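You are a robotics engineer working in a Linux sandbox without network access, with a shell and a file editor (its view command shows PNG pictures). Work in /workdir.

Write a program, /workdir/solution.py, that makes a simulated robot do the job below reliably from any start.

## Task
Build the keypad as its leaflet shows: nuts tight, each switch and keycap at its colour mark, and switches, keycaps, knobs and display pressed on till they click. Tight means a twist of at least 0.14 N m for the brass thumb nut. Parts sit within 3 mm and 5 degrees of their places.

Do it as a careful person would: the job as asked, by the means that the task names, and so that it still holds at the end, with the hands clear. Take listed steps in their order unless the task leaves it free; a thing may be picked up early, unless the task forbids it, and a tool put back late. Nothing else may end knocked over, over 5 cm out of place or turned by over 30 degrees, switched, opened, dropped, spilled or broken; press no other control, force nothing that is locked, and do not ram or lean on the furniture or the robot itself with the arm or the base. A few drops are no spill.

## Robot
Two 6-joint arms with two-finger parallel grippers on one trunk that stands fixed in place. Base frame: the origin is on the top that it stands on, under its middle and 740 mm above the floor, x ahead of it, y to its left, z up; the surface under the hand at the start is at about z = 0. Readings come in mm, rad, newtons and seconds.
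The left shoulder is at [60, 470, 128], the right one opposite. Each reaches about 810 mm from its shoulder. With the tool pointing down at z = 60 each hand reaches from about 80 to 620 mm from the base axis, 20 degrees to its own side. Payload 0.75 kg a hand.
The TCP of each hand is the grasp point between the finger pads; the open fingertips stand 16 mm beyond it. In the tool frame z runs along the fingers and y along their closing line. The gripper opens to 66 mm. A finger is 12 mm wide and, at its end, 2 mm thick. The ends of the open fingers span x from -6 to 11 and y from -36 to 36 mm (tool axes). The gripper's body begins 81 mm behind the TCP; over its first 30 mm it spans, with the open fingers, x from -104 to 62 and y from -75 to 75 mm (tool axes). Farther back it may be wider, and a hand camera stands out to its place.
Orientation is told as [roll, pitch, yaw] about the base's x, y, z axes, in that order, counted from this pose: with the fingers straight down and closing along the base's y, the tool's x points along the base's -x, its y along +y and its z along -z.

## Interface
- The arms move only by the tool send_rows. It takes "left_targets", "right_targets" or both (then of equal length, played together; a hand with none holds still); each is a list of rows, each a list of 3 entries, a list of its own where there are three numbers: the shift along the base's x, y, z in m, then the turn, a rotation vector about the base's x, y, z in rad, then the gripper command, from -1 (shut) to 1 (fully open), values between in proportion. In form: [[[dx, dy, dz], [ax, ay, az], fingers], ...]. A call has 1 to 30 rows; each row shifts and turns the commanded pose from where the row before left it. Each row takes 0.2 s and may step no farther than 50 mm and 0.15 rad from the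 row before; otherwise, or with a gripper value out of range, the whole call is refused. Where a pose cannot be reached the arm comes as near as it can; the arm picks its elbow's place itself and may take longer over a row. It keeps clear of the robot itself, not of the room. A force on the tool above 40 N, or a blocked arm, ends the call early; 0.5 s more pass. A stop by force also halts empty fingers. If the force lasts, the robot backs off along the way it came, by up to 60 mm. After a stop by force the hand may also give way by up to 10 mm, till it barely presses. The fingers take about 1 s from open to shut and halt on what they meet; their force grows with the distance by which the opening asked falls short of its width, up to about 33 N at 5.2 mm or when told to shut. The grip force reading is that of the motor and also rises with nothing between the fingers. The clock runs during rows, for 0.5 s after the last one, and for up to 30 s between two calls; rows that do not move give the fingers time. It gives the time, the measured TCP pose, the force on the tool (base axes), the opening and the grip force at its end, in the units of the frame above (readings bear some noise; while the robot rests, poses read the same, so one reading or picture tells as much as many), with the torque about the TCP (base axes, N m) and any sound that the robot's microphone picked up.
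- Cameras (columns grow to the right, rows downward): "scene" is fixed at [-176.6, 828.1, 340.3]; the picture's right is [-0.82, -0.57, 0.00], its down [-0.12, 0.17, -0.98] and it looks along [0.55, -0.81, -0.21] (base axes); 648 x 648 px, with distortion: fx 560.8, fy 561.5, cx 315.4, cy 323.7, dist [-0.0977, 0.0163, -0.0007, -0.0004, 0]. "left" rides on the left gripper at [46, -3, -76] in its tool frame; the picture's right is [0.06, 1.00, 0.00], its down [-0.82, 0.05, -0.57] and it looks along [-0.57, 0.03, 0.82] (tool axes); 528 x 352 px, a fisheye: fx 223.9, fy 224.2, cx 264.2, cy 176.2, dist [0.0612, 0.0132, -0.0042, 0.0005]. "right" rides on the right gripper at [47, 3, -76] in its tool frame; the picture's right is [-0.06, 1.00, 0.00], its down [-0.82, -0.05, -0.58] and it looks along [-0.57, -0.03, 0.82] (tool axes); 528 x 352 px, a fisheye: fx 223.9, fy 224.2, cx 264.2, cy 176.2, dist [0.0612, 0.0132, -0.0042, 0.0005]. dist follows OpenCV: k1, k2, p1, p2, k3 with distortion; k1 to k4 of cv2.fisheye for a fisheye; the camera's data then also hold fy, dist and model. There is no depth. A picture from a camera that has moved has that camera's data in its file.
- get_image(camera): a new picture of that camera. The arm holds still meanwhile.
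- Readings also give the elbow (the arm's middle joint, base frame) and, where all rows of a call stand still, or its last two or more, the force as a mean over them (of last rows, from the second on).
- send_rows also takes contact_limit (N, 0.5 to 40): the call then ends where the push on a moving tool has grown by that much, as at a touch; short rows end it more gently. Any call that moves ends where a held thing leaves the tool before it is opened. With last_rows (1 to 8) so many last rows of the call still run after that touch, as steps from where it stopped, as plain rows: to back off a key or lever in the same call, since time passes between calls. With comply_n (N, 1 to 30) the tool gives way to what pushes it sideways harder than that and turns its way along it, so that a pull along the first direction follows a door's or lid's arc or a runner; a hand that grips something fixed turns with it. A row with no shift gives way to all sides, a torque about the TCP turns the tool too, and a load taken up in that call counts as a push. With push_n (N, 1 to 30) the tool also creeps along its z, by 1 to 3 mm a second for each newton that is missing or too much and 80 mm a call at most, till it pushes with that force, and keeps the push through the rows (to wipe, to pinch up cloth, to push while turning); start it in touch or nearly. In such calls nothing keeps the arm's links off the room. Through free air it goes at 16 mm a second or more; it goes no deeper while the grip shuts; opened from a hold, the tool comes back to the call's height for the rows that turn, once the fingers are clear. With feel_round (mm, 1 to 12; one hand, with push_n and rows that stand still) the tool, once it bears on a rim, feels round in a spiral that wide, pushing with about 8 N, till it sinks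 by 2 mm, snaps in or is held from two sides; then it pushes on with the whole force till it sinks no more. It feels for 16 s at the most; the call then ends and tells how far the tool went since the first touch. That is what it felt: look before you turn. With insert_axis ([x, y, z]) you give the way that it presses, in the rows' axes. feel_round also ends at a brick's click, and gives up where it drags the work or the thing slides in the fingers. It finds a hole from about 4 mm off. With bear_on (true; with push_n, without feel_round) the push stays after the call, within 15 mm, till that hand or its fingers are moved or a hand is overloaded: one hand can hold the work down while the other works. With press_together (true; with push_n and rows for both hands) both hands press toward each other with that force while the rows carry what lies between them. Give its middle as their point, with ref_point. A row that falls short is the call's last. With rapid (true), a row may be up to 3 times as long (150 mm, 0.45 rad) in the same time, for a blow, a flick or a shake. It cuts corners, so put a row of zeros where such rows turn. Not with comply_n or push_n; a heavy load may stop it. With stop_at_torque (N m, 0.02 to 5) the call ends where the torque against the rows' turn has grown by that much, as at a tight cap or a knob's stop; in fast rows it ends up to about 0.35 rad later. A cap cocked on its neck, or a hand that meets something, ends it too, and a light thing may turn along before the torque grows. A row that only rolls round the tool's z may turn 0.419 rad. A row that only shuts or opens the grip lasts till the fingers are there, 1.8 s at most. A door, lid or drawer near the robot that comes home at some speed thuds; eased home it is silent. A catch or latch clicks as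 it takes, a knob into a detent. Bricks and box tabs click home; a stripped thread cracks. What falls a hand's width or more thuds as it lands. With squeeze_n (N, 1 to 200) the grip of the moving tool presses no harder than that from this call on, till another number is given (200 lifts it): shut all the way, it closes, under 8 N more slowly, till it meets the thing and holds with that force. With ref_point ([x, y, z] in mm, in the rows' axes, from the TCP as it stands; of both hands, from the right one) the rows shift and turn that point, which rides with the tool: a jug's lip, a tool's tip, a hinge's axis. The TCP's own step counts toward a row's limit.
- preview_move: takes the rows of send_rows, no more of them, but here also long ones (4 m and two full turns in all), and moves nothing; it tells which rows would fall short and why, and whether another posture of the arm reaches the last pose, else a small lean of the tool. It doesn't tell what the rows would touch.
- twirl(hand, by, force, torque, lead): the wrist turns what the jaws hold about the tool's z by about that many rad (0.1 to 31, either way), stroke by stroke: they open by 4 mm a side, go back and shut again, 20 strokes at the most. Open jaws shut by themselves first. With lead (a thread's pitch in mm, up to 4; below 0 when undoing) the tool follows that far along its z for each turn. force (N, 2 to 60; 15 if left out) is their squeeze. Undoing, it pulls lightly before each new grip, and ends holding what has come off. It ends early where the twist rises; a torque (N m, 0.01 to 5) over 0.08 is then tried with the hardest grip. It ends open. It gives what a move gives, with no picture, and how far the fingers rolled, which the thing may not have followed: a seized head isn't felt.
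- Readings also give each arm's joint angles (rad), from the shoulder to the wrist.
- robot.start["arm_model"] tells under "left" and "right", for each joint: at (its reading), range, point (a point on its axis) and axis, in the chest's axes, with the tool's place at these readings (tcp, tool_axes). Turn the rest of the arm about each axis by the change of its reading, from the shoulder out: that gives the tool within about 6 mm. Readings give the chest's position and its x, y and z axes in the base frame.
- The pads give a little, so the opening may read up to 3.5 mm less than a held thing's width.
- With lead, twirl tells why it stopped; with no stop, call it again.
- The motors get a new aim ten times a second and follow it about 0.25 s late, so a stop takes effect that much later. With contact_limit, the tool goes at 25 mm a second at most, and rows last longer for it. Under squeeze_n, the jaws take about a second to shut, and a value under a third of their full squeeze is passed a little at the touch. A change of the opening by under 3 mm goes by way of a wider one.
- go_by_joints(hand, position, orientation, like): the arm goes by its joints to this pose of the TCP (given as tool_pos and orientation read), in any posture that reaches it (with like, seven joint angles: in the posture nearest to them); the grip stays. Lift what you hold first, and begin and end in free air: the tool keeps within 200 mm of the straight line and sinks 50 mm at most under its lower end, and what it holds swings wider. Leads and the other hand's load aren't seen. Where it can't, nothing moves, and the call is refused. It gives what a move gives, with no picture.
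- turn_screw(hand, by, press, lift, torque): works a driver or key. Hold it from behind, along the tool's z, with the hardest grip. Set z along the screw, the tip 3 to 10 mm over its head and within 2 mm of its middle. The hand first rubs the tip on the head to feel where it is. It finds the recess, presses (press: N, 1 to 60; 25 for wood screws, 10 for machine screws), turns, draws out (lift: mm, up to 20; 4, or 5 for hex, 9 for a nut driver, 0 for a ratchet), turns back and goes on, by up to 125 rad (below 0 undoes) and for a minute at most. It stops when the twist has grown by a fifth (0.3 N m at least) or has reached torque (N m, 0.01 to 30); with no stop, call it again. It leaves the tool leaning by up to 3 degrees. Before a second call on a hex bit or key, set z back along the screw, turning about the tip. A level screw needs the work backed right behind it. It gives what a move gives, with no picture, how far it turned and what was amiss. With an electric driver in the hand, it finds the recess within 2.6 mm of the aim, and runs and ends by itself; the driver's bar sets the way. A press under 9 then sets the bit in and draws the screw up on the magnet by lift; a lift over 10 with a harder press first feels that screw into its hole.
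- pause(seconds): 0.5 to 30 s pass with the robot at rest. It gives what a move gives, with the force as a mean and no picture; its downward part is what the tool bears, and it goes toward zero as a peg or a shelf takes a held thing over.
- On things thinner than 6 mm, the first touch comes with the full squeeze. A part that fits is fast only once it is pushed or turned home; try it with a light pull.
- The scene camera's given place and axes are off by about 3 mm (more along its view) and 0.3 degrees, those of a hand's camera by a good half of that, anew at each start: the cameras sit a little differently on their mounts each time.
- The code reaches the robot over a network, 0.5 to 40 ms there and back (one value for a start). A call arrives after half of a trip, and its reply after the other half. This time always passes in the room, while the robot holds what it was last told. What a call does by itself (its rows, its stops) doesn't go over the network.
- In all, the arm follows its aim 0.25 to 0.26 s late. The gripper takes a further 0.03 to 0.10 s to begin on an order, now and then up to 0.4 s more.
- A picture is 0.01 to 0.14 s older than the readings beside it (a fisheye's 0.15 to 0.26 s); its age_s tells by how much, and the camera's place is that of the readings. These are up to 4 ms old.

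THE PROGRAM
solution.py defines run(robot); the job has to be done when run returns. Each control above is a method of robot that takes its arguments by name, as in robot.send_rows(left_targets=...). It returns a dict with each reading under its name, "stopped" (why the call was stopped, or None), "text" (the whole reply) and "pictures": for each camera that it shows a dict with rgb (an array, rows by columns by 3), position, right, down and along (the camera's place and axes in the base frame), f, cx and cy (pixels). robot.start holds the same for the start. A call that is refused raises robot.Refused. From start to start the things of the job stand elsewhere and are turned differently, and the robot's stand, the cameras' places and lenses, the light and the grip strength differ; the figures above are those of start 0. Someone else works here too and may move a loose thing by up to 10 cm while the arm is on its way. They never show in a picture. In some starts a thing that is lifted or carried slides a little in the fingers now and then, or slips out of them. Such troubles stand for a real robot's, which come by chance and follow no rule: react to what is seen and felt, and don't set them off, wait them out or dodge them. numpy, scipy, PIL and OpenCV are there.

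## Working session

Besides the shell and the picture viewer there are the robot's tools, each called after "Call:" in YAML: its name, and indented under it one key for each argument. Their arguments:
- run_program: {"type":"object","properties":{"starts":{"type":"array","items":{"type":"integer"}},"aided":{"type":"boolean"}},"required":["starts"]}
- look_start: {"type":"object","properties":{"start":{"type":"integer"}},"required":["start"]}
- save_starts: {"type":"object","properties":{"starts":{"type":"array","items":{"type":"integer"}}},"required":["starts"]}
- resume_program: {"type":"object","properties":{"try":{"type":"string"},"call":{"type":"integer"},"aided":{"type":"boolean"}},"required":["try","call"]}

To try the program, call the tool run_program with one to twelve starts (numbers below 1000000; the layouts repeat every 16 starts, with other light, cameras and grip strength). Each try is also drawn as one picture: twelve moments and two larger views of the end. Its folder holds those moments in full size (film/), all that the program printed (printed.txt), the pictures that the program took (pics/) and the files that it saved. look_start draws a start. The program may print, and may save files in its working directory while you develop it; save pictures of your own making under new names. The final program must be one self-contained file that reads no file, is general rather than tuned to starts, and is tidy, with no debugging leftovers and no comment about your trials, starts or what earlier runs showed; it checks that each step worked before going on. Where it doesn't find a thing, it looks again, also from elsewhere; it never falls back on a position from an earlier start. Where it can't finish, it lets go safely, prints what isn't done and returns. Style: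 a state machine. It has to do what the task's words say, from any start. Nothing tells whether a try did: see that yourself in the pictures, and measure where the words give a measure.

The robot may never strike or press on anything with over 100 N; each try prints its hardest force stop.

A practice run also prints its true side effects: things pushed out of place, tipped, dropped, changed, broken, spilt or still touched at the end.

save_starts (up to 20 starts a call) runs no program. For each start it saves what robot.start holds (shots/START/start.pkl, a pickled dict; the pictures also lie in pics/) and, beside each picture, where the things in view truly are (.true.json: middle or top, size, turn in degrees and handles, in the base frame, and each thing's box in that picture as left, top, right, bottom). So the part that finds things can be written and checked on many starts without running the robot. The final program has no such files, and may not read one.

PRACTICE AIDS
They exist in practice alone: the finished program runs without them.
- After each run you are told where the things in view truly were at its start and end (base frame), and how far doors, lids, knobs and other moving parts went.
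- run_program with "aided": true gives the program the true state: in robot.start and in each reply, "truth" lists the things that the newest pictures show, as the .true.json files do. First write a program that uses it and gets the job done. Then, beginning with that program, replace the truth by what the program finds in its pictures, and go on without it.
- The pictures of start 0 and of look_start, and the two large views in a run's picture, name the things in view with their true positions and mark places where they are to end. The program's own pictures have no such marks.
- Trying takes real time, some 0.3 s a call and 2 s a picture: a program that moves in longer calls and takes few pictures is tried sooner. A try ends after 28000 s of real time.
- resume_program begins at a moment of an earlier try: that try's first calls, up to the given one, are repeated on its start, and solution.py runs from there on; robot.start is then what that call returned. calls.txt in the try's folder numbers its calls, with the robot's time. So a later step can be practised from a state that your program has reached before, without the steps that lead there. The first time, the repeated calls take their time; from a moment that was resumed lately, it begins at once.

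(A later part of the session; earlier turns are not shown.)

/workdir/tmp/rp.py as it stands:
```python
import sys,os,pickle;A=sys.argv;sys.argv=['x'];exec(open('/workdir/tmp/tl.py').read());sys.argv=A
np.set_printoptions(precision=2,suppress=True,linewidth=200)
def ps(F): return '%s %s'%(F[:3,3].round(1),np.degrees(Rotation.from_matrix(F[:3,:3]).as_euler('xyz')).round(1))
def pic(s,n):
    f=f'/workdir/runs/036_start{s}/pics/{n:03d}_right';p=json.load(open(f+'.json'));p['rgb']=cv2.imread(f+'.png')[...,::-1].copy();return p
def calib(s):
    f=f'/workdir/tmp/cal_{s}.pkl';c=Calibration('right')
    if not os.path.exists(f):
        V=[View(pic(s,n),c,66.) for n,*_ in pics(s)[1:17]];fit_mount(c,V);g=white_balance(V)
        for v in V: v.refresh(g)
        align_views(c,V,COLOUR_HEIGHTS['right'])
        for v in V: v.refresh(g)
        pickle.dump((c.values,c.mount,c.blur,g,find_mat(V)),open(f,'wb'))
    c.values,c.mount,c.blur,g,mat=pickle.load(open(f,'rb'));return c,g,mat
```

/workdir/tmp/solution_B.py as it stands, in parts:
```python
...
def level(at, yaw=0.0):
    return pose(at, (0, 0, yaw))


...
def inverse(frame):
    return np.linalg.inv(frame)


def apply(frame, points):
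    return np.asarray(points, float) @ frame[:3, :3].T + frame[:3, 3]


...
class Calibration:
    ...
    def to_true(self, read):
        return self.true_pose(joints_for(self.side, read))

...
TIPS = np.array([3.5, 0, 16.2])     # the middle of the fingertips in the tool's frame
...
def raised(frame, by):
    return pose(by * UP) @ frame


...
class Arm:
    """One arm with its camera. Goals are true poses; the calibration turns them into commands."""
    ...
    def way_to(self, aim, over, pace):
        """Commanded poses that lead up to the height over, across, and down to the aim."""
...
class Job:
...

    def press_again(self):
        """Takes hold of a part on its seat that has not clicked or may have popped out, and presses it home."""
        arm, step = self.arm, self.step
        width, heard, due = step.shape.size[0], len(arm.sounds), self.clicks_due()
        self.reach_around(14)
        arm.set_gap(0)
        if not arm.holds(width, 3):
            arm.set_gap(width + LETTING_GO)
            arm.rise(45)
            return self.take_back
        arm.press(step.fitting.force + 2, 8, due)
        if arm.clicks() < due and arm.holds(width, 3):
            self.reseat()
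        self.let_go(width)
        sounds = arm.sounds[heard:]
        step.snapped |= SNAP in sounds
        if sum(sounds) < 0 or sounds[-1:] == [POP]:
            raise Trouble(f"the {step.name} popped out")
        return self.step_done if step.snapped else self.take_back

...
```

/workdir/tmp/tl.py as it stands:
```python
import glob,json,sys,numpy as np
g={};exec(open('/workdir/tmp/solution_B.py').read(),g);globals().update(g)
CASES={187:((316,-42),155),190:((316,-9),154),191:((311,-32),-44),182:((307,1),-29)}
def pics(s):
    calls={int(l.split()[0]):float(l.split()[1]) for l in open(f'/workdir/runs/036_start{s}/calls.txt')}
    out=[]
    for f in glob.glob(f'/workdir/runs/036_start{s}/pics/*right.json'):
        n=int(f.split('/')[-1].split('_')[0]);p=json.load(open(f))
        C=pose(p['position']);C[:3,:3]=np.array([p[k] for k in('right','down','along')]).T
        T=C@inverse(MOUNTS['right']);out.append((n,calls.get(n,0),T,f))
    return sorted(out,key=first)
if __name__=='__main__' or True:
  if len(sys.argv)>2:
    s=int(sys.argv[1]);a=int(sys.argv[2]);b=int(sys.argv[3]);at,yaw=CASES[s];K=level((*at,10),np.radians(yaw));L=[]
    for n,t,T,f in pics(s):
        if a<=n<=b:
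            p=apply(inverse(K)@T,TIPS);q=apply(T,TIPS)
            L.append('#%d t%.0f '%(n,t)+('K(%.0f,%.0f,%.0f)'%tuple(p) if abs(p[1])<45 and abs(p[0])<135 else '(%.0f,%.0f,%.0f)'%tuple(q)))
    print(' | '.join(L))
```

View /workdir/tmp/a.png

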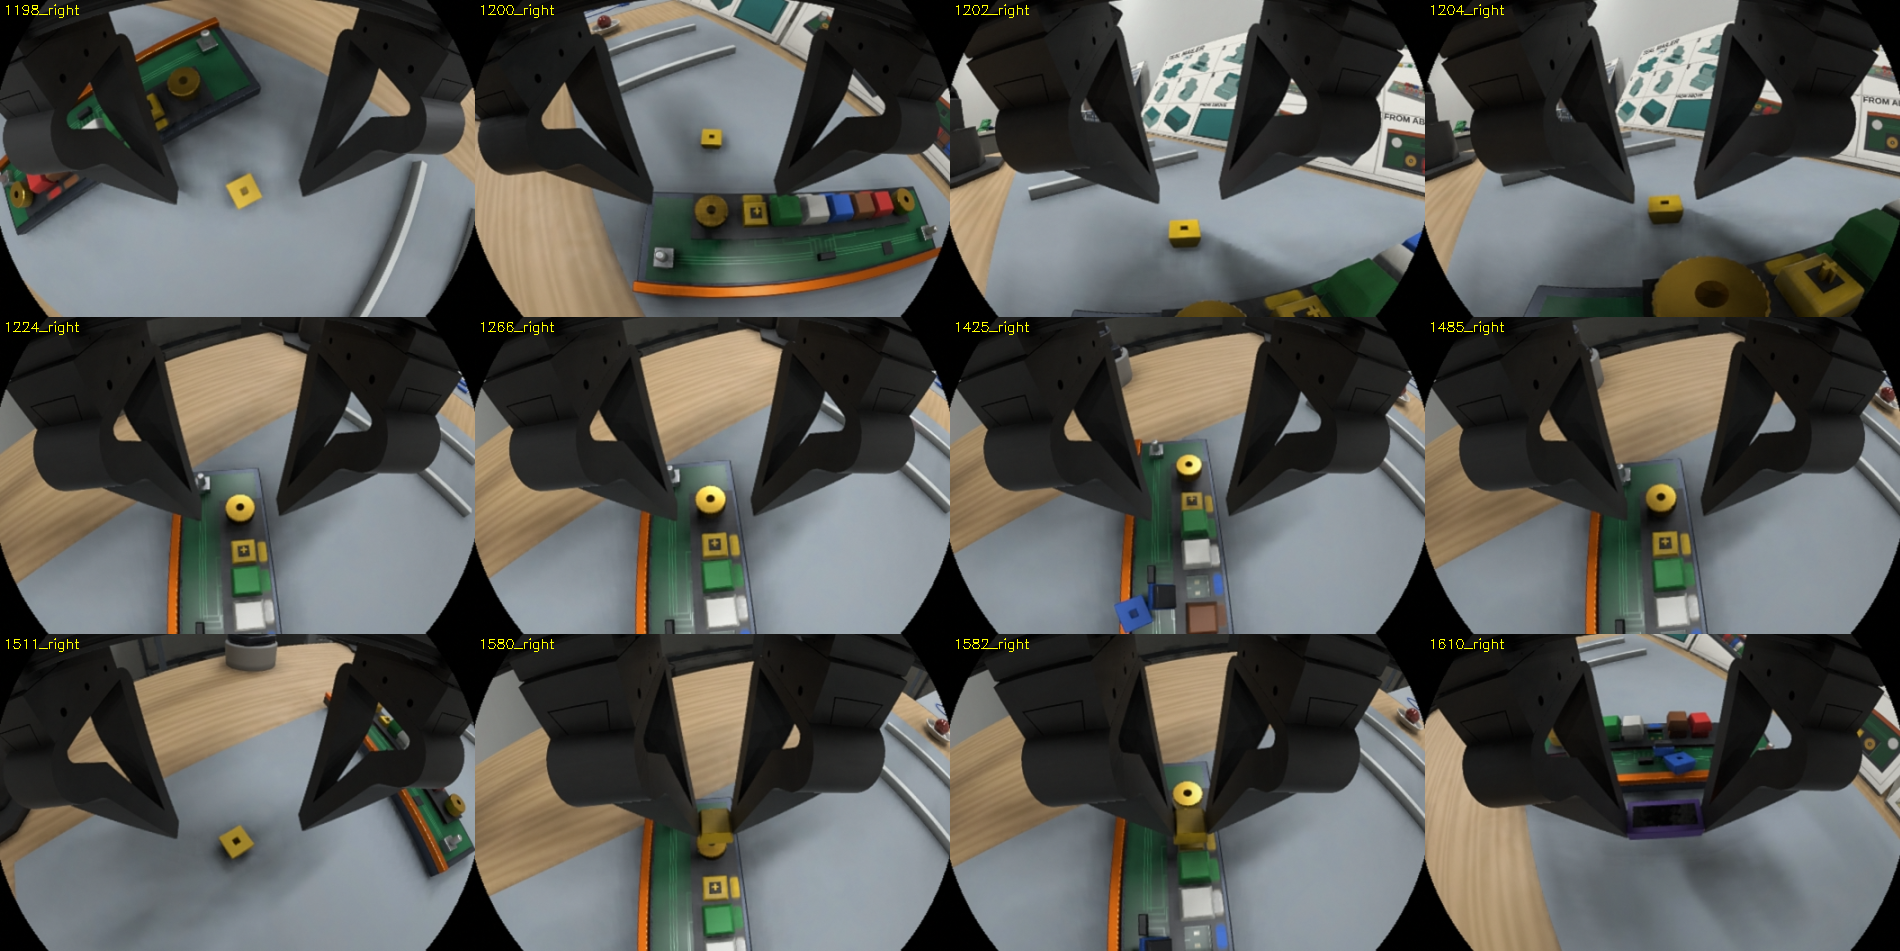

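```bash
cd /workdir; cat > tmp/r3.py <<'E'
exec(open('/workdir/tmp/rp.py').read())
P={n:T for n,t,T,f in pics(187)}
def ortho(T): T=T.copy();T[:3,:3]=Rotation.from_matrix(T[:3,:3]).as_matrix();return T
a=Arm.__new__(Arm);a.side='right';a.aim=raised(ortho(P[1204]),31);c,g,mat=calib(187);case=level((328.2,-19.4,10),np.radians(146.3))
for T in a.way_to(raised(ortho(P[1211]),32),100,40.): print(apply(inverse(case)@c.to_true(T),TIPS).round(),end=' ')
E
python3 tmp/r3.py; echo; for d in runs/034_start* runs/035_start*; do grep -H -E "^press_again|reseated|pressed again" $d/log.txt | sed 's/runs.//; s/.log.txt//' | cut -c1-75 | tr '\n' '|' | sed 's/|0[0-9]*_start[0-9]*: */ /g; s/press_again/\n  /g' ; done | grep cap | cut -c1-130 | head -70; python3 - <<'E'
L=[l.split() for l in open('/workdir/runs/036_start190/calls.txt')]
im=[i for i,l in enumerate(L) if l[3]=='get_image']
import glob
N=sorted(int(f.split('/')[-1].split('_')[0]) for f in glob.glob('/workdir/runs/036_start190/pics/*.json'))[3:]
M=dict(zip(N,im))
K=[956,975,1008,1136,1154,1186,1215,1248,1279,1306,1333,1362,1395]
for a,b in zip(K,K[1:]):
    if a!=1008: print(a,' '.join('%.1f%s'%(float(L[i][1])-float(L[i-1][1]),'' if L[i][3]=='send_rows' else 'J') for i in range(M[a]+1,M[b])))
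E
```

```text
[ 77. -90.  61.] [ 77. -90.  77.] [ 47. -74.  68.] [ 21. -55.  59.] [ -3. -34.  52.] [-24. -11.  47.] [-41.  12.  43.] [-55.  36.  42.] [-66.  61.  42.] [-75.  85.  43.] [-81. 108.  47.] [-85. 131.  53.] [-87. 153.  61.] [-88. 174.  70.] [-87. 193.  81.] [-87. 193.  73.] 
   white cap #1372 t=2534 cpu=228 wall=3626 pressed again -1 reseated 0 0.5 [-1, 1, 1] 16.5 0 
   red cap #1449 t=2653 cpu=229 wall=3808 pressed again -1 reseated 0 0.9 [-1, 1, 1] 15.9 0 
   brown cap #1524 t=2764 cpu=230 wall=3943 pressed again -1 reseated 0 0.8 [-1, 1, 1] 16.2 0|034_start146:
   blue cap #1301 t=2510 cpu=230 wall=3704 pressed again -1 reseated 0 0.5 [-1, 1, 1] 16.6 0 
   brown cap #1358 t=2592 cpu=230 wall=3848 pressed again -1 reseated 0 0.8 [-1, 1, 1] 16.0 0 
   brown cap #1389 t=2638 cpu=231 wall=3921 pressed again -1 reseated 0 0.7 [-1, 1, 1] 16.7 0 
   green cap #1445 t=2725 cpu=231 wall=4048 pressed again -1 reseated 0 0.4 [-1, 1, 1] 15.9 0|034_start148:
   white cap #1339 t=2606 cpu=260 wall=3731 pressed again -1 reseated 0 3.7 [] 15.7 -1 reseated 0.07 -3.2 [] 16.6 -1 reseated 0.12
   white cap #1391 t=2682 cpu=261 wall=3874 pressed again -1 reseated 0 -2.1 [] 16.9 -1 reseated 0.07 -2.8 [-1, 1, 1] 16.7 0 
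   white cap #1430 t=2737 cpu=261 wall=3964 pressed again -1 reseated 0 -0.6 [-1, 1, 1] 16.8 0|034_start152:
   blue cap #895 t=1737 cpu=194 wall=2575 pressed again -1 reseated 0 1.0 [] 16.1 -1 reseated 0.07 -0.1 [] 16.1 -1 reseated 0.12 3
   blue cap #945 t=1812 cpu=194 wall=2713 pressed again -1 reseated 0 -0.2 [] 17.1 -1 reseated 0.07 -0.3 [] 17.0 -1 reseated 0.12 
   brown cap #997 t=1888 cpu=194 wall=2871 pressed again -1 
   red cap #1017 t=1917 cpu=194 wall=2917 pressed again -1 
   white cap #1164 t=2146 cpu=201 wall=3297 pressed again -1 reseated 0 -0.3 [-1, -1, 1, 1] 16.7 -1 
   green cap #1227 t=2258 cpu=203 wall=3459 pressed again -1 reseated 0 0.9 [-1] 17.0 -2 reseated 0.07 -0.2 [-1] 16.7 -2 reseated 
   yellow cap #1499 t=2702 cpu=231 wall=4039 pressed again -1 reseated 0 2.6 [-1] 16.8 -2 reseated 0.07 -0.4 [-1] 17.0 -2 reseated
   brown cap #1017 t=2066 cpu=195 wall=2938 pressed again -1 reseated 0 0.7 [-1, 1, 1] 16.3 0|034_start157:
   green cap #1356 t=2617 cpu=204 wall=3649 pressed again -1 reseated 0 2.5 [] 14.4 -1 reseated 0.07 1.1 [] 13.8 -1 reseated 0.12 
   green cap #1401 t=2681 cpu=205 wall=3779 pressed again -1 reseated 0 0.4 [-1, 1, 1] 16.3 0 
   white cap #1460 t=2765 cpu=205 wall=3905 pressed again -1 reseated 0 1.1 [] 15.6 -1 reseated 0.07 3.4 [] 15.8 -1 reseated 0.12 
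   white cap #1511 t=2841 cpu=205 wall=4016 pressed again -1 reseated 0 0.0 [] 16.9 -1 reseated 0.07 -0.1 [] 17.1 -1 reseated 0.12
   green cap #1563 t=2916 cpu=206 wall=4118 pressed again -1 
   yellow cap #1638 t=3033 cpu=207 wall=4252 pressed again -1|034_start158:
   yellow cap #1385 t=2674 cpu=246 wall=3924 pressed again -1 reseated 0 0.4 [] 16.5 -1 reseated 0.07 -0.1 [] 16.3 -1 reseated 0.1
   yellow cap #1435 t=2748 cpu=246 wall=4048 pressed again -1 reseated 0 -2.1 [] 16.5 -1 reseated 0.07 -0.1 [] 16.9 -1 reseated 0.
   green cap #1485 t=2821 cpu=247 wall=4160 pressed again -1 reseated 0 4.6 [-1] 16.0 -2 reseated 0.07 -2.3 [-1, -1] 16.0 -3 resea
   white cap #1576 t=2970 cpu=248 wall=4373 pressed again -1 reseated 0 0.0 [-1, -1, 1, 1] 16.5 -1 
   blue cap #1602 t=3012 cpu=249 wall=4419 pressed again -1 reseated 0 0.1 [-1, 1] 16.3 -1 reseated 0.07 3.6 [-1, 1, -1] 16.0 -2 r
   red cap #778 t=1460 cpu=145 wall=1846 pressed again -1 reseated 0.3 [-1, 1, 1] 16.5 0|035_start173:
   yellow cap #1104 t=2174 cpu=221 wall=2644 pressed again -1 reseated 1.3 [] 15.5 -1 
   yellow cap #1135 t=2218 cpu=222 wall=2695 pressed again -1 reseated 0.4 [-1, 1, 1] 16.7 0|035_start174:
   green cap #1357 t=2934 cpu=417 wall=3514 pressed again -1 reseated 0.4 [-1, 1, 1] 16.7 0 
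956 3.2 3.1 1.2 1.1 1.1 1.1 1.1 1.1 1.2 1.1 1.1 1.1 0.7 1.3 1.8 0.7J 1.6
975 3.4 3.1 3.2 3.1 1.1 0.9 1.0 0.9 0.9 1.1 1.1 1.1 1.2 1.1 1.1 1.1 1.2 1.1 1.1 1.1 0.9 1.1 1.2 1.1 1.1 0.9 4.6 0.9 2.1 1.8 0.7J 4.2
1136 3.3 3.2 1.1 1.1 1.1 1.1 1.2 1.1 1.1 1.1 1.1 0.8 1.3 1.7 0.8J 1.5
1154 3.4 2.9 3.2 3.1 1.1 0.9 0.9 1.0 1.1 1.1 1.1 1.1 1.2 1.1 1.1 1.1 1.1 1.2 1.1 0.9 1.1 1.1 1.1 1.2 1.4 4.7 0.9 2.0 1.7 0.8J 1.7
1186 3.5 3.1 3.1 3.1 3.2 1.3 0.9 1.3 1.2 1.1 1.1 1.1 1.1 1.1 1.2 1.1 1.1 0.9 1.2 1.1 1.1 0.9 4.1 0.9 2.0 1.7 0.8J 1.5
1215 3.4 3.2 3.1 3.1 3.1 1.0 0.9 1.1 1.1 1.2 1.1 1.1 1.1 1.1 1.2 1.1 1.1 1.1 1.1 1.4 0.9 1.1 1.1 1.1 1.0 4.7 0.9 2.2 1.7 0.7J 1.6
1248 3.4 2.9 3.1 3.2 3.1 0.9 0.9 1.3 1.2 1.1 1.1 1.1 1.2 1.1 1.1 1.1 1.1 1.2 0.9 1.1 1.1 1.1 1.2 0.9 4.7 1.0 1.9 1.7 0.8J 1.5
1279 3.5 2.9 3.1 3.2 1.1 0.9 0.9 1.3 1.2 1.1 1.1 1.1 1.2 1.1 1.1 1.1 1.1 1.2 1.1 3.3 0.7 2.2 1.7 0.7J 1.6
1306 3.5 3.1 3.1 3.1 3.1 1.2 0.9 0.9 1.3 1.2 1.1 1.1 1.1 0.9 1.0 1.1 1.1 1.1 1.2 0.9 3.3 0.7 2.0 1.7 0.8J 1.5
1333 3.5 2.9 3.1 1.1 0.9 1.4 1.1 1.1 1.1 1.1 1.2 1.1 1.1 1.1 1.1 1.0 1.1 1.1 1.1 1.1 1.2 0.9 4.5 0.9 2.4 1.9 0.8J 1.5
1362 3.5 2.9 3.1 3.2 3.1 0.9 0.9 1.3 1.1 1.2 1.1 1.1 1.1 1.2 1.1 1.1 1.1 1.1 1.3 1.0 1.1 1.1 1.1 1.1 1.0 4.9 0.9 2.2 1.7 0.8J 3.9
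```

```bash
cd /workdir; ls src; cat src/m_arm.py | sed -n 1,400p
```

```text
a_base.py
b_view.py
c_align.py
d_boards.py
e_small.py
f_find.py
m_arm.py
n_survey.py
o_plan.py
p_job.py


# ---------------------------------------------------------------- moving an arm

FULL_OPENING = 66.0
HARDEST = 200               # the squeeze that lifts any limit
TRAVEL_HEIGHT = 100.0
LONGEST_SPAN = 598.0        # from shoulder to wrist
STIFFNESS = np.array([400.0, 400.0, 180.0, 60.0, 60.0, 10.0])     # of the joints, in N m for each rad
LIGHT_PUSH = 9.5            # in N, for a part that has not yet found its hole
SNAP, POP = 1, -1           # what each sound adds to the count of parts that hold by their catch
UP = np.array([0, 0, 1.0])
GRIPPER_BODY = np.array([(x, sign * y, -81) for x, y in ((-104, 25), (-25, 75), (25, 75), (62, 25))
                         for sign in (1, -1)])
# The balls, as middle and radius, that the robot keeps clear of its own foot.
HAND_BALLS = np.array([(0, sign * y, z, radius) for y, z, radius in ((31, -14, 53), (32, -64, 68)) for sign in (1, -1)])
SIDE_WALL, LEAFLETS = 615.0, 575.0      # the y and the x that the hand's body has to stay within


class Trouble(Exception):
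    """A step did not work out."""


def raised(frame, by):
    return pose(by * UP) @ frame


def reach_of(side, points):
    """How far points lie from a shoulder, seen from above."""
    return np.linalg.norm(np.asarray(points)[..., :2] - SHOULDERS[side][:2], axis=-1)


def outward_at(side, frame):
    return unit(np.r_[frame[:2, 3] - SHOULDERS[side][:2], 0])


def span_of(side, tool):
    return np.linalg.norm(apply(tool, (0, 0, -WRIST_TO_TCP)) - SHOULDERS[side])


def elbow_room(side, joints):
    """How far the upper arm, which swings back as the hand comes near, stays from the side wall."""
    return SIDE_WALL - 38 - abs(SHOULDERS[side][1] + 300 * np.sin(joints[1]) * np.sin(joints[0]))


def eased(side, tool, longest=LONGEST_SPAN):
    """The pose, leant about the TCP as far as it takes to be within reach and to keep the elbow off the wall."""
    for _ in range(160):
        span = span_of(side, tool)
        joints = joints_for(side, tool) if span < 360 else None
        if span <= longest and (joints is None or elbow_room(side, joints) >= 0):
            break
        tool = nudged(tool, np.r_[0, 0, 0, 0.005 * np.sign(span - longest) * np.cross(outward_at(side, tool), UP)])
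    return tool


def lifted(side, frame, by):
    """The pose raised, and drawn a little away from the arm's own foot if that is near."""
    return pose(by * UP + outward_at(side, frame) * np.clip(175 - reach_of(side, frame[:3, 3]), 0, by / 3)) @ frame


def line(start, goal, pace):
    """Poses along the straight way from start to goal, pace mm apart at most."""
    step = step_to(start, goal)
    count = int(np.ceil(max(np.linalg.norm(step[:3]) / pace, np.linalg.norm(step[3:]) / 0.1, 1)))
    return [nudged(start, step * k / count) for k in range(1, count + 1)]


def grip_pose(at, yaw=0.0, lean=0.0):
    """The tool pose that has the middle of the fingertips at this point, leaning about their closing line."""
    return hand_down(at, yaw) @ pose(turn=(0, lean, 0)) @ pose(-TIPS)


def shortfall(room):
    """The cost of too little room: 0 from a room of 1 up, 1 where there is none."""
    return float(np.sum(np.maximum(1 - np.asarray(room), 0) ** 2))


def strain(side, tool):
    """How near a tool pose comes to the arm's limits and to the room: 0 when easy, above 1 when not to be used."""
    joints = joints_for(side, tool)
    if joints is None:
        return 100.0
    body = apply(tool, GRIPPER_BODY)
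    balls = apply(tool, HAND_BALLS[:, :3])
    off_foot = np.hypot(np.maximum(reach_of(side, balls) - 82, 0), np.maximum(balls[:, 2] - 70, 0)) - HAND_BALLS[:, 3]
    off_pole = np.linalg.norm(body[:, :2], axis=1) - FEET[0][1]
    return shortfall([(LONGEST_SPAN - span_of(side, tool)) / 45, (3.0 - joints[2]) / 0.3, (1.7 - abs(joints[3])) / 0.5,
                      (2.15 - joints[4]) / 0.2, (joints[4] - 0.15) / 0.2, (2.9 - abs(joints[5])) / 0.5,
                      (elbow_room(side, joints) - 15) / 25, (SIDE_WALL - np.abs(body[:, 1]).max()) / 30,
                      (body[:, 2].min() - 28) / 15, (LEAFLETS - body[:, 0].max()) / 50,
                      off_foot.min() / 15, off_pole.min() / 25])


def sweep(side, start, goal, pace):
    """Poses between two poses, along which all joints turn evenly."""
    ends = [joints_for(side, eased(side, frame)) for frame in (start, goal)]
    if any(joints is None for joints in ends):
        raise Trouble(f"the {side} arm does not reach there")

    def poses(count):
        return [chain(side, joints)[0] for joints in np.linspace(*ends, count + 1)]

    coarse = poses(8)
    steps = np.linalg.norm(np.reshape([step_to(a, b) for a, b in zip(coarse, coarse[1:])], (8, 2, 3)), axis=2)
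    return poses(int(np.ceil(8 * np.max(steps / (pace, 0.135)) + 1e-6)))[1:]


def way_out(side, frame):
    """Two poses that lead from near the robot's feet to where the hand can turn freely."""
    drawn_out = pose(outward_at(side, frame) * max(260 - reach_of(side, frame[:3, 3]), 0)) @ frame
    swing = pose(SHOULDERS[side], (0, 0, 0.05 * np.sign(SHOULDERS[side][1]))) @ pose(-SHOULDERS[side])
    swung = drawn_out
    while np.linalg.norm(swung[:2, 3]) < 200:
        swung = swing @ swung
    return [drawn_out, swung]


class Arm:
    """One arm with its camera. Goals are true poses; the calibration turns them into commands."""

    def __init__(self, robot, side):
        self.robot, self.side = robot, side
        self.calibration = Calibration(side)
        self.gains = (1, 1, 1)
        self.reply = robot.start
        self.aim = self.read_pose()     # the commanded pose
        self.unloaded = self.aim        # the aim at which the hand would barely press, after a press
        self.sure_of_aim = False
        self.lag = np.zeros(6)          # how far the joints stay behind their aim at the end of a descent
        self.gap = FULL_OPENING
        self.sounds = []                # SNAP or POP for each sound that a part's catch has made, in their order
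        self.popped_at = self.aim       # the tool's pose when a part last popped out

    def reading(self, name):
        return np.array(self.reply[f"{self.side}_{name}"])

    def read_pose(self):
        frame = hand_down(self.reading("tool_pos"))
        frame[:3, :3] = Rotation.from_euler("xyz", self.reading("orientation")).as_matrix() @ frame[:3, :3]
        return frame

    def true_pose(self):
        return self.calibration.to_true(self.read_pose())

    def to_read(self, goal):
        for longest in (604, 598, 590, 580):
            read = self.calibration.to_read(eased(self.side, goal, longest))
            if read is not None:
                return eased(self.side, read)
        raise Trouble(f"the {self.side} arm does not reach there")

    def listen(self, reply):
        heard = "".join(row for row in reply["text"].splitlines() if row.startswith("heard"))
        self.sounds += [SNAP if word == "snap" else POP for word in re.findall("snap|pop", heard)]
        if "pop" in heard:
            self.popped_at = self.true_pose()
        return reply

    def clicks(self):
        """How many parts have snapped in and have stayed so."""
        return sum(self.sounds)

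    def look(self):
        picture = self.listen(self.robot.get_image(camera=self.side))["pictures"][self.side]
        return View(picture, self.calibration, float(self.reading("opening")), self.gains)

    def rows(self, aims):
        fingers = float(np.clip(2 * self.gap / FULL_OPENING - 1, -1, 1))
        steps = [step_to(a, b) for a, b in zip([self.aim] + aims, aims)]
        return {f"{self.side}_targets": [[(step[:3] / 1000).tolist(), step[3:].tolist(), fingers] for step in steps]}

    def follow(self, aims, **options):
        """Sends a row for each commanded pose. Returns why the arm stopped early, if it did."""
        poses = [self.aim]
        for aim in (eased(self.side, aim) for aim in aims):
            turn = step_to(poses[-1], aim)[3:] @ aim[:3, :3]
            poses += line(poses[-1], aim, 50) if np.linalg.norm(turn) > 0.145 and np.hypot(*turn[:2]) > 1e-3 else [aim]
        for begin in range(1, len(poses), 30):
            batch = poses[begin:begin + 30]
            self.reply = self.listen(self.robot.send_rows(**self.rows(batch), **options))
            stopped = self.reply["stopped"] or ("out of reach" if "out of reach" in self.reply["text"] else None)
            if stopped:
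                self.aim, self.sure_of_aim = self.read_pose(), False
                return stopped
            self.aim = batch[-1]
        return None

    def take_command(self):
        """Makes the commanded pose a known one again; the hand has to be in free air."""
        aim = eased(self.side, raised(self.read_pose(), 10))
        orientation = Rotation.from_matrix((aim @ hand_down((0, 0, 0)))[:3, :3]).as_euler("xyz")
        with suppress(self.robot.Refused):
            self.reply = self.listen(self.robot.go_by_joints(
                hand=self.side, position=aim[:3, 3].tolist(), orientation=orientation.tolist(),
                like=self.reading("joint angles").tolist()))
            self.aim, self.sure_of_aim = aim, True

    def move(self, aims):
        stopped = self.follow(aims)
        if stopped:
            raise Trouble(f"the {self.side} arm was stopped on its way: {stopped}")

    def shift(self, step, pace=20.0, rest=0, **options):
        """Shifts (and turns) the commanded pose in a straight line."""
        aims = line(self.aim, nudged(self.aim, np.r_[step, np.zeros(6 - len(step))]), pace)
        return self.follow(aims + aims[-1:] * rest, **options)

    def rise(self, by, pace=15.0):
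        """Lifts the hand into free air."""
        self.shift(step_to(self.aim, lifted(self.side, self.aim, by)), pace, rest=2)
        self.take_command()

    def draw_up(self, by, step):
        """Raises the aim step by step until the tool has followed by this much."""
        top = self.read_pose()[2, 3] + by
        for _ in range(int(40 / step)):
            if self.read_pose()[2, 3] < top:
                self.shift(step * UP, pace=4, rest=2)

    def way_to(self, aim, over, pace):
        """Commanded poses that lead up to the height over, across, and down to the aim."""
        start = eased(self.side, lifted(self.side, self.aim, max(over - self.aim[2, 3], 0)))
        end = eased(self.side, raised(aim, max(over - aim[2, 3], 0)))
        stops = [start, end]
        if np.linalg.norm(step_to(start, end) / (90, 90, 500, 0.4, 0.4, 0.4)) > 1:
            stops[1:1] = way_out(self.side, start) + way_out(self.side, end)[::-1]
        aims = line(self.aim, start, 25) if start[2, 3] > self.aim[2, 3] + 1 else []
        for before, after in zip(stops, stops[1:]):
            aims += [] if np.allclose(before, after) else sweep(self.side, before, after, pace)
        return aims + (line(end, aim, 25) if end[2, 3] > aim[2, 3] + 1 else [aim])

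    def can_go(self, goal):
        """Whether the way to this pose keeps clear of the robot itself."""
        aims = self.way_to(self.to_read(goal), TRAVEL_HEIGHT, 40.0)
        room = beside_feet(np.array(aims)[:, :3, 3])
        if room.min() > 150:
            return True
        room[::-(1 + len(aims) // 12)] = 0
        rows = self.rows([eased(self.side, aims[index]) for index in sorted(np.argsort(room)[:30])])
        return "every row is in reach" in self.robot.preview_move(**rows)["text"]

    def go(self, goal, over=TRAVEL_HEIGHT, pace=40.0):
        """Comes to rest at about this pose, crossing at the height over or higher."""
        aims = self.way_to(self.to_read(goal), over, pace)
        self.move(aims + aims[-1:] * 3)

    def land(self, goal, tolerance=0.5, over=0.0, pace=40.0, attempts=4):
        """Comes down onto this pose, and again until it is within tolerance. Returns the step that is left.

        Coming from a leaning, turned pose above, all joints take up their friction the same way each time."""
        read = self.to_read(goal)
        for attempt in range(attempts):
            aim = nudged(read, self.lag)
            above = nudged(aim, np.r_[32 * UP, 0.05 * outward_at(self.side, read) + 0.03 * UP])
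            way = self.way_to(above, over, pace) if over and not attempt else line(self.aim, above, 20)
            self.move(way + [above] * 2 + line(above, raised(aim, 11), 7) + line(raised(aim, 11), aim, 3) + [aim] * 2)
            miss = step_to(self.read_pose(), read)
            change = miss * (0.6 if attempt else 1)
            if self.lag.any():      # the joints may stick early, and aiming much deeper for that would overshoot
                change[2] = max(change[2], -1.5)
            self.lag = self.lag + change
            if attempts > 1: log('    land',attempt,(miss*[1,1,1,57,57,57]).round(1))  #dbg
            if np.linalg.norm(miss * (1, 1, 0.25, 30, 30, 60)) < tolerance * (1 + attempt / 4):
                break
        return miss

    def arrive(self, goal, over=TRAVEL_HEIGHT, pace=40.0):
        """Comes down onto a pose in free air at a new place, and learns the joints' lag there."""
        self.lag = np.zeros(6)
        self.land(goal, over=over, pace=pace, attempts=1)

    def sink_to(self, height, beyond=3.0):
        """Lowers the tool to this true height, aiming at most beyond mm deeper. Returns how far above it stays."""
        left = self.true_pose()[2, 3] - height
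        room = left + beyond
        while left > 0.5 and room > 0.3:
            step = min(max(left - 0.7, 0.8), room)
            self.move(line(self.aim, raised(self.aim, -step), 3.0) + [raised(self.aim, -step)])
            room, left = room - step, self.true_pose()[2, 3] - height
        return left

    def set_gap(self, gap, squeeze=HARDEST):
        self.gap = min(gap, FULL_OPENING)
        self.follow([self.aim] * 2, squeeze_n=squeeze)

    def holds(self, width, slack=2.0):
        return self.gap == 0 and max(width - 4, 2) < self.reading("opening") < width + slack

    def roll(self, by, step=0.41, **options):
        """Turns the tool about its own axis. Returns why it stopped early, if it did."""
        count = int(np.ceil(abs(by) / step))
        aims = [self.aim @ level((0, 0, 0), by * k / count) for k in range(1, count + 1)]
        return self.follow(aims + aims[-1:] * 2, **options)

    def roll_to(self, angle, step=0.41, **options):
        return self.roll(angle - joints_for(self.side, self.aim)[5], step, **options)

    def push(self):
        return float(self.reading("contact_force")[2])

    def twist(self):
        return float(self.reading("torque")[2])

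    def feel_down(self, depth, ease=1.0):
        """Lowers the tool until it bears on something, by this depth at most. Returns whether it does.

        ease is the share of the push that it then takes back."""
        free, top = self.push(), self.read_pose()[2, 3]
        lead = self.aim[2, 3] - top
        while top - self.read_pose()[2, 3] < depth:
            self.move([raised(self.aim, -2.5)] * 3)
            lost = lead - (self.aim[2, 3] - self.read_pose()[2, 3])
            if self.push() - free > 3 and lost > 1 or lost > 8:
                log('    felt after %.1f lost %.1f push %.1f'%(top-self.read_pose()[2,3],lost,self.push()-free))  #dbg
                self.move([raised(self.aim, ease * lost)] * 2)
                return True
        return False

    def press(self, force, depth, clicks, lightly=0.0):
        """Bears straight down until the clicks come to this count, up to this force and depth.

        Over the first mm of the way, as many as lightly tells, it gives only a light push."""
        start, free, top = self.aim, self.push(), self.read_pose()[2, 3]
        joints = joints_for(self.side, start)
        tool, axes, places = chain(self.side, joints)
        # Under a load the soft joints would also push sideways, unless the aim gives way with them.
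        bent = joints - np.cross(axes, tool[:3, 3] - places)[:, 2] / 1000 / STIFFNESS
        give = step_to(start, chain(self.side, bent)[0]) * (1, 1, 0, 1, 1, 1)
        load = 0.0
        seen = []  #dbg
        for sunk in np.arange(2.5, depth + 1.5 * force, 2.5):
            if self.follow([nudged(raised(start, -sunk), 0.45 * max(load - 6, 0) * give)] * 3):
                self.unloaded = self.aim
                break
            load, down = self.push() - free, top - self.read_pose()[2, 3]
            self.unloaded = raised(start, -down)
            seen.append('%.1f/%.0f'%(down,load))  #dbg
            if self.clicks() >= clicks or load > (force if down > lightly else LIGHT_PUSH) or down > depth:
                break
        log('    press lightly %.1f'%lightly,*seen)  #dbg

    def ease_off(self, share=1.0):
        """Takes back this share of the last press."""
        self.move(line(self.aim, nudged(self.aim, share * step_to(self.aim, self.unloaded)), 8.0))

    def feel_round(self, force):
        """Seeks the hole under the part in the hand and pushes the part into it."""
        self.follow([self.aim] * 30, push_n=force, feel_round=3)
        self.aim, self.unloaded, self.sure_of_aim = self.read_pose(), self.read_pose(), False
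```

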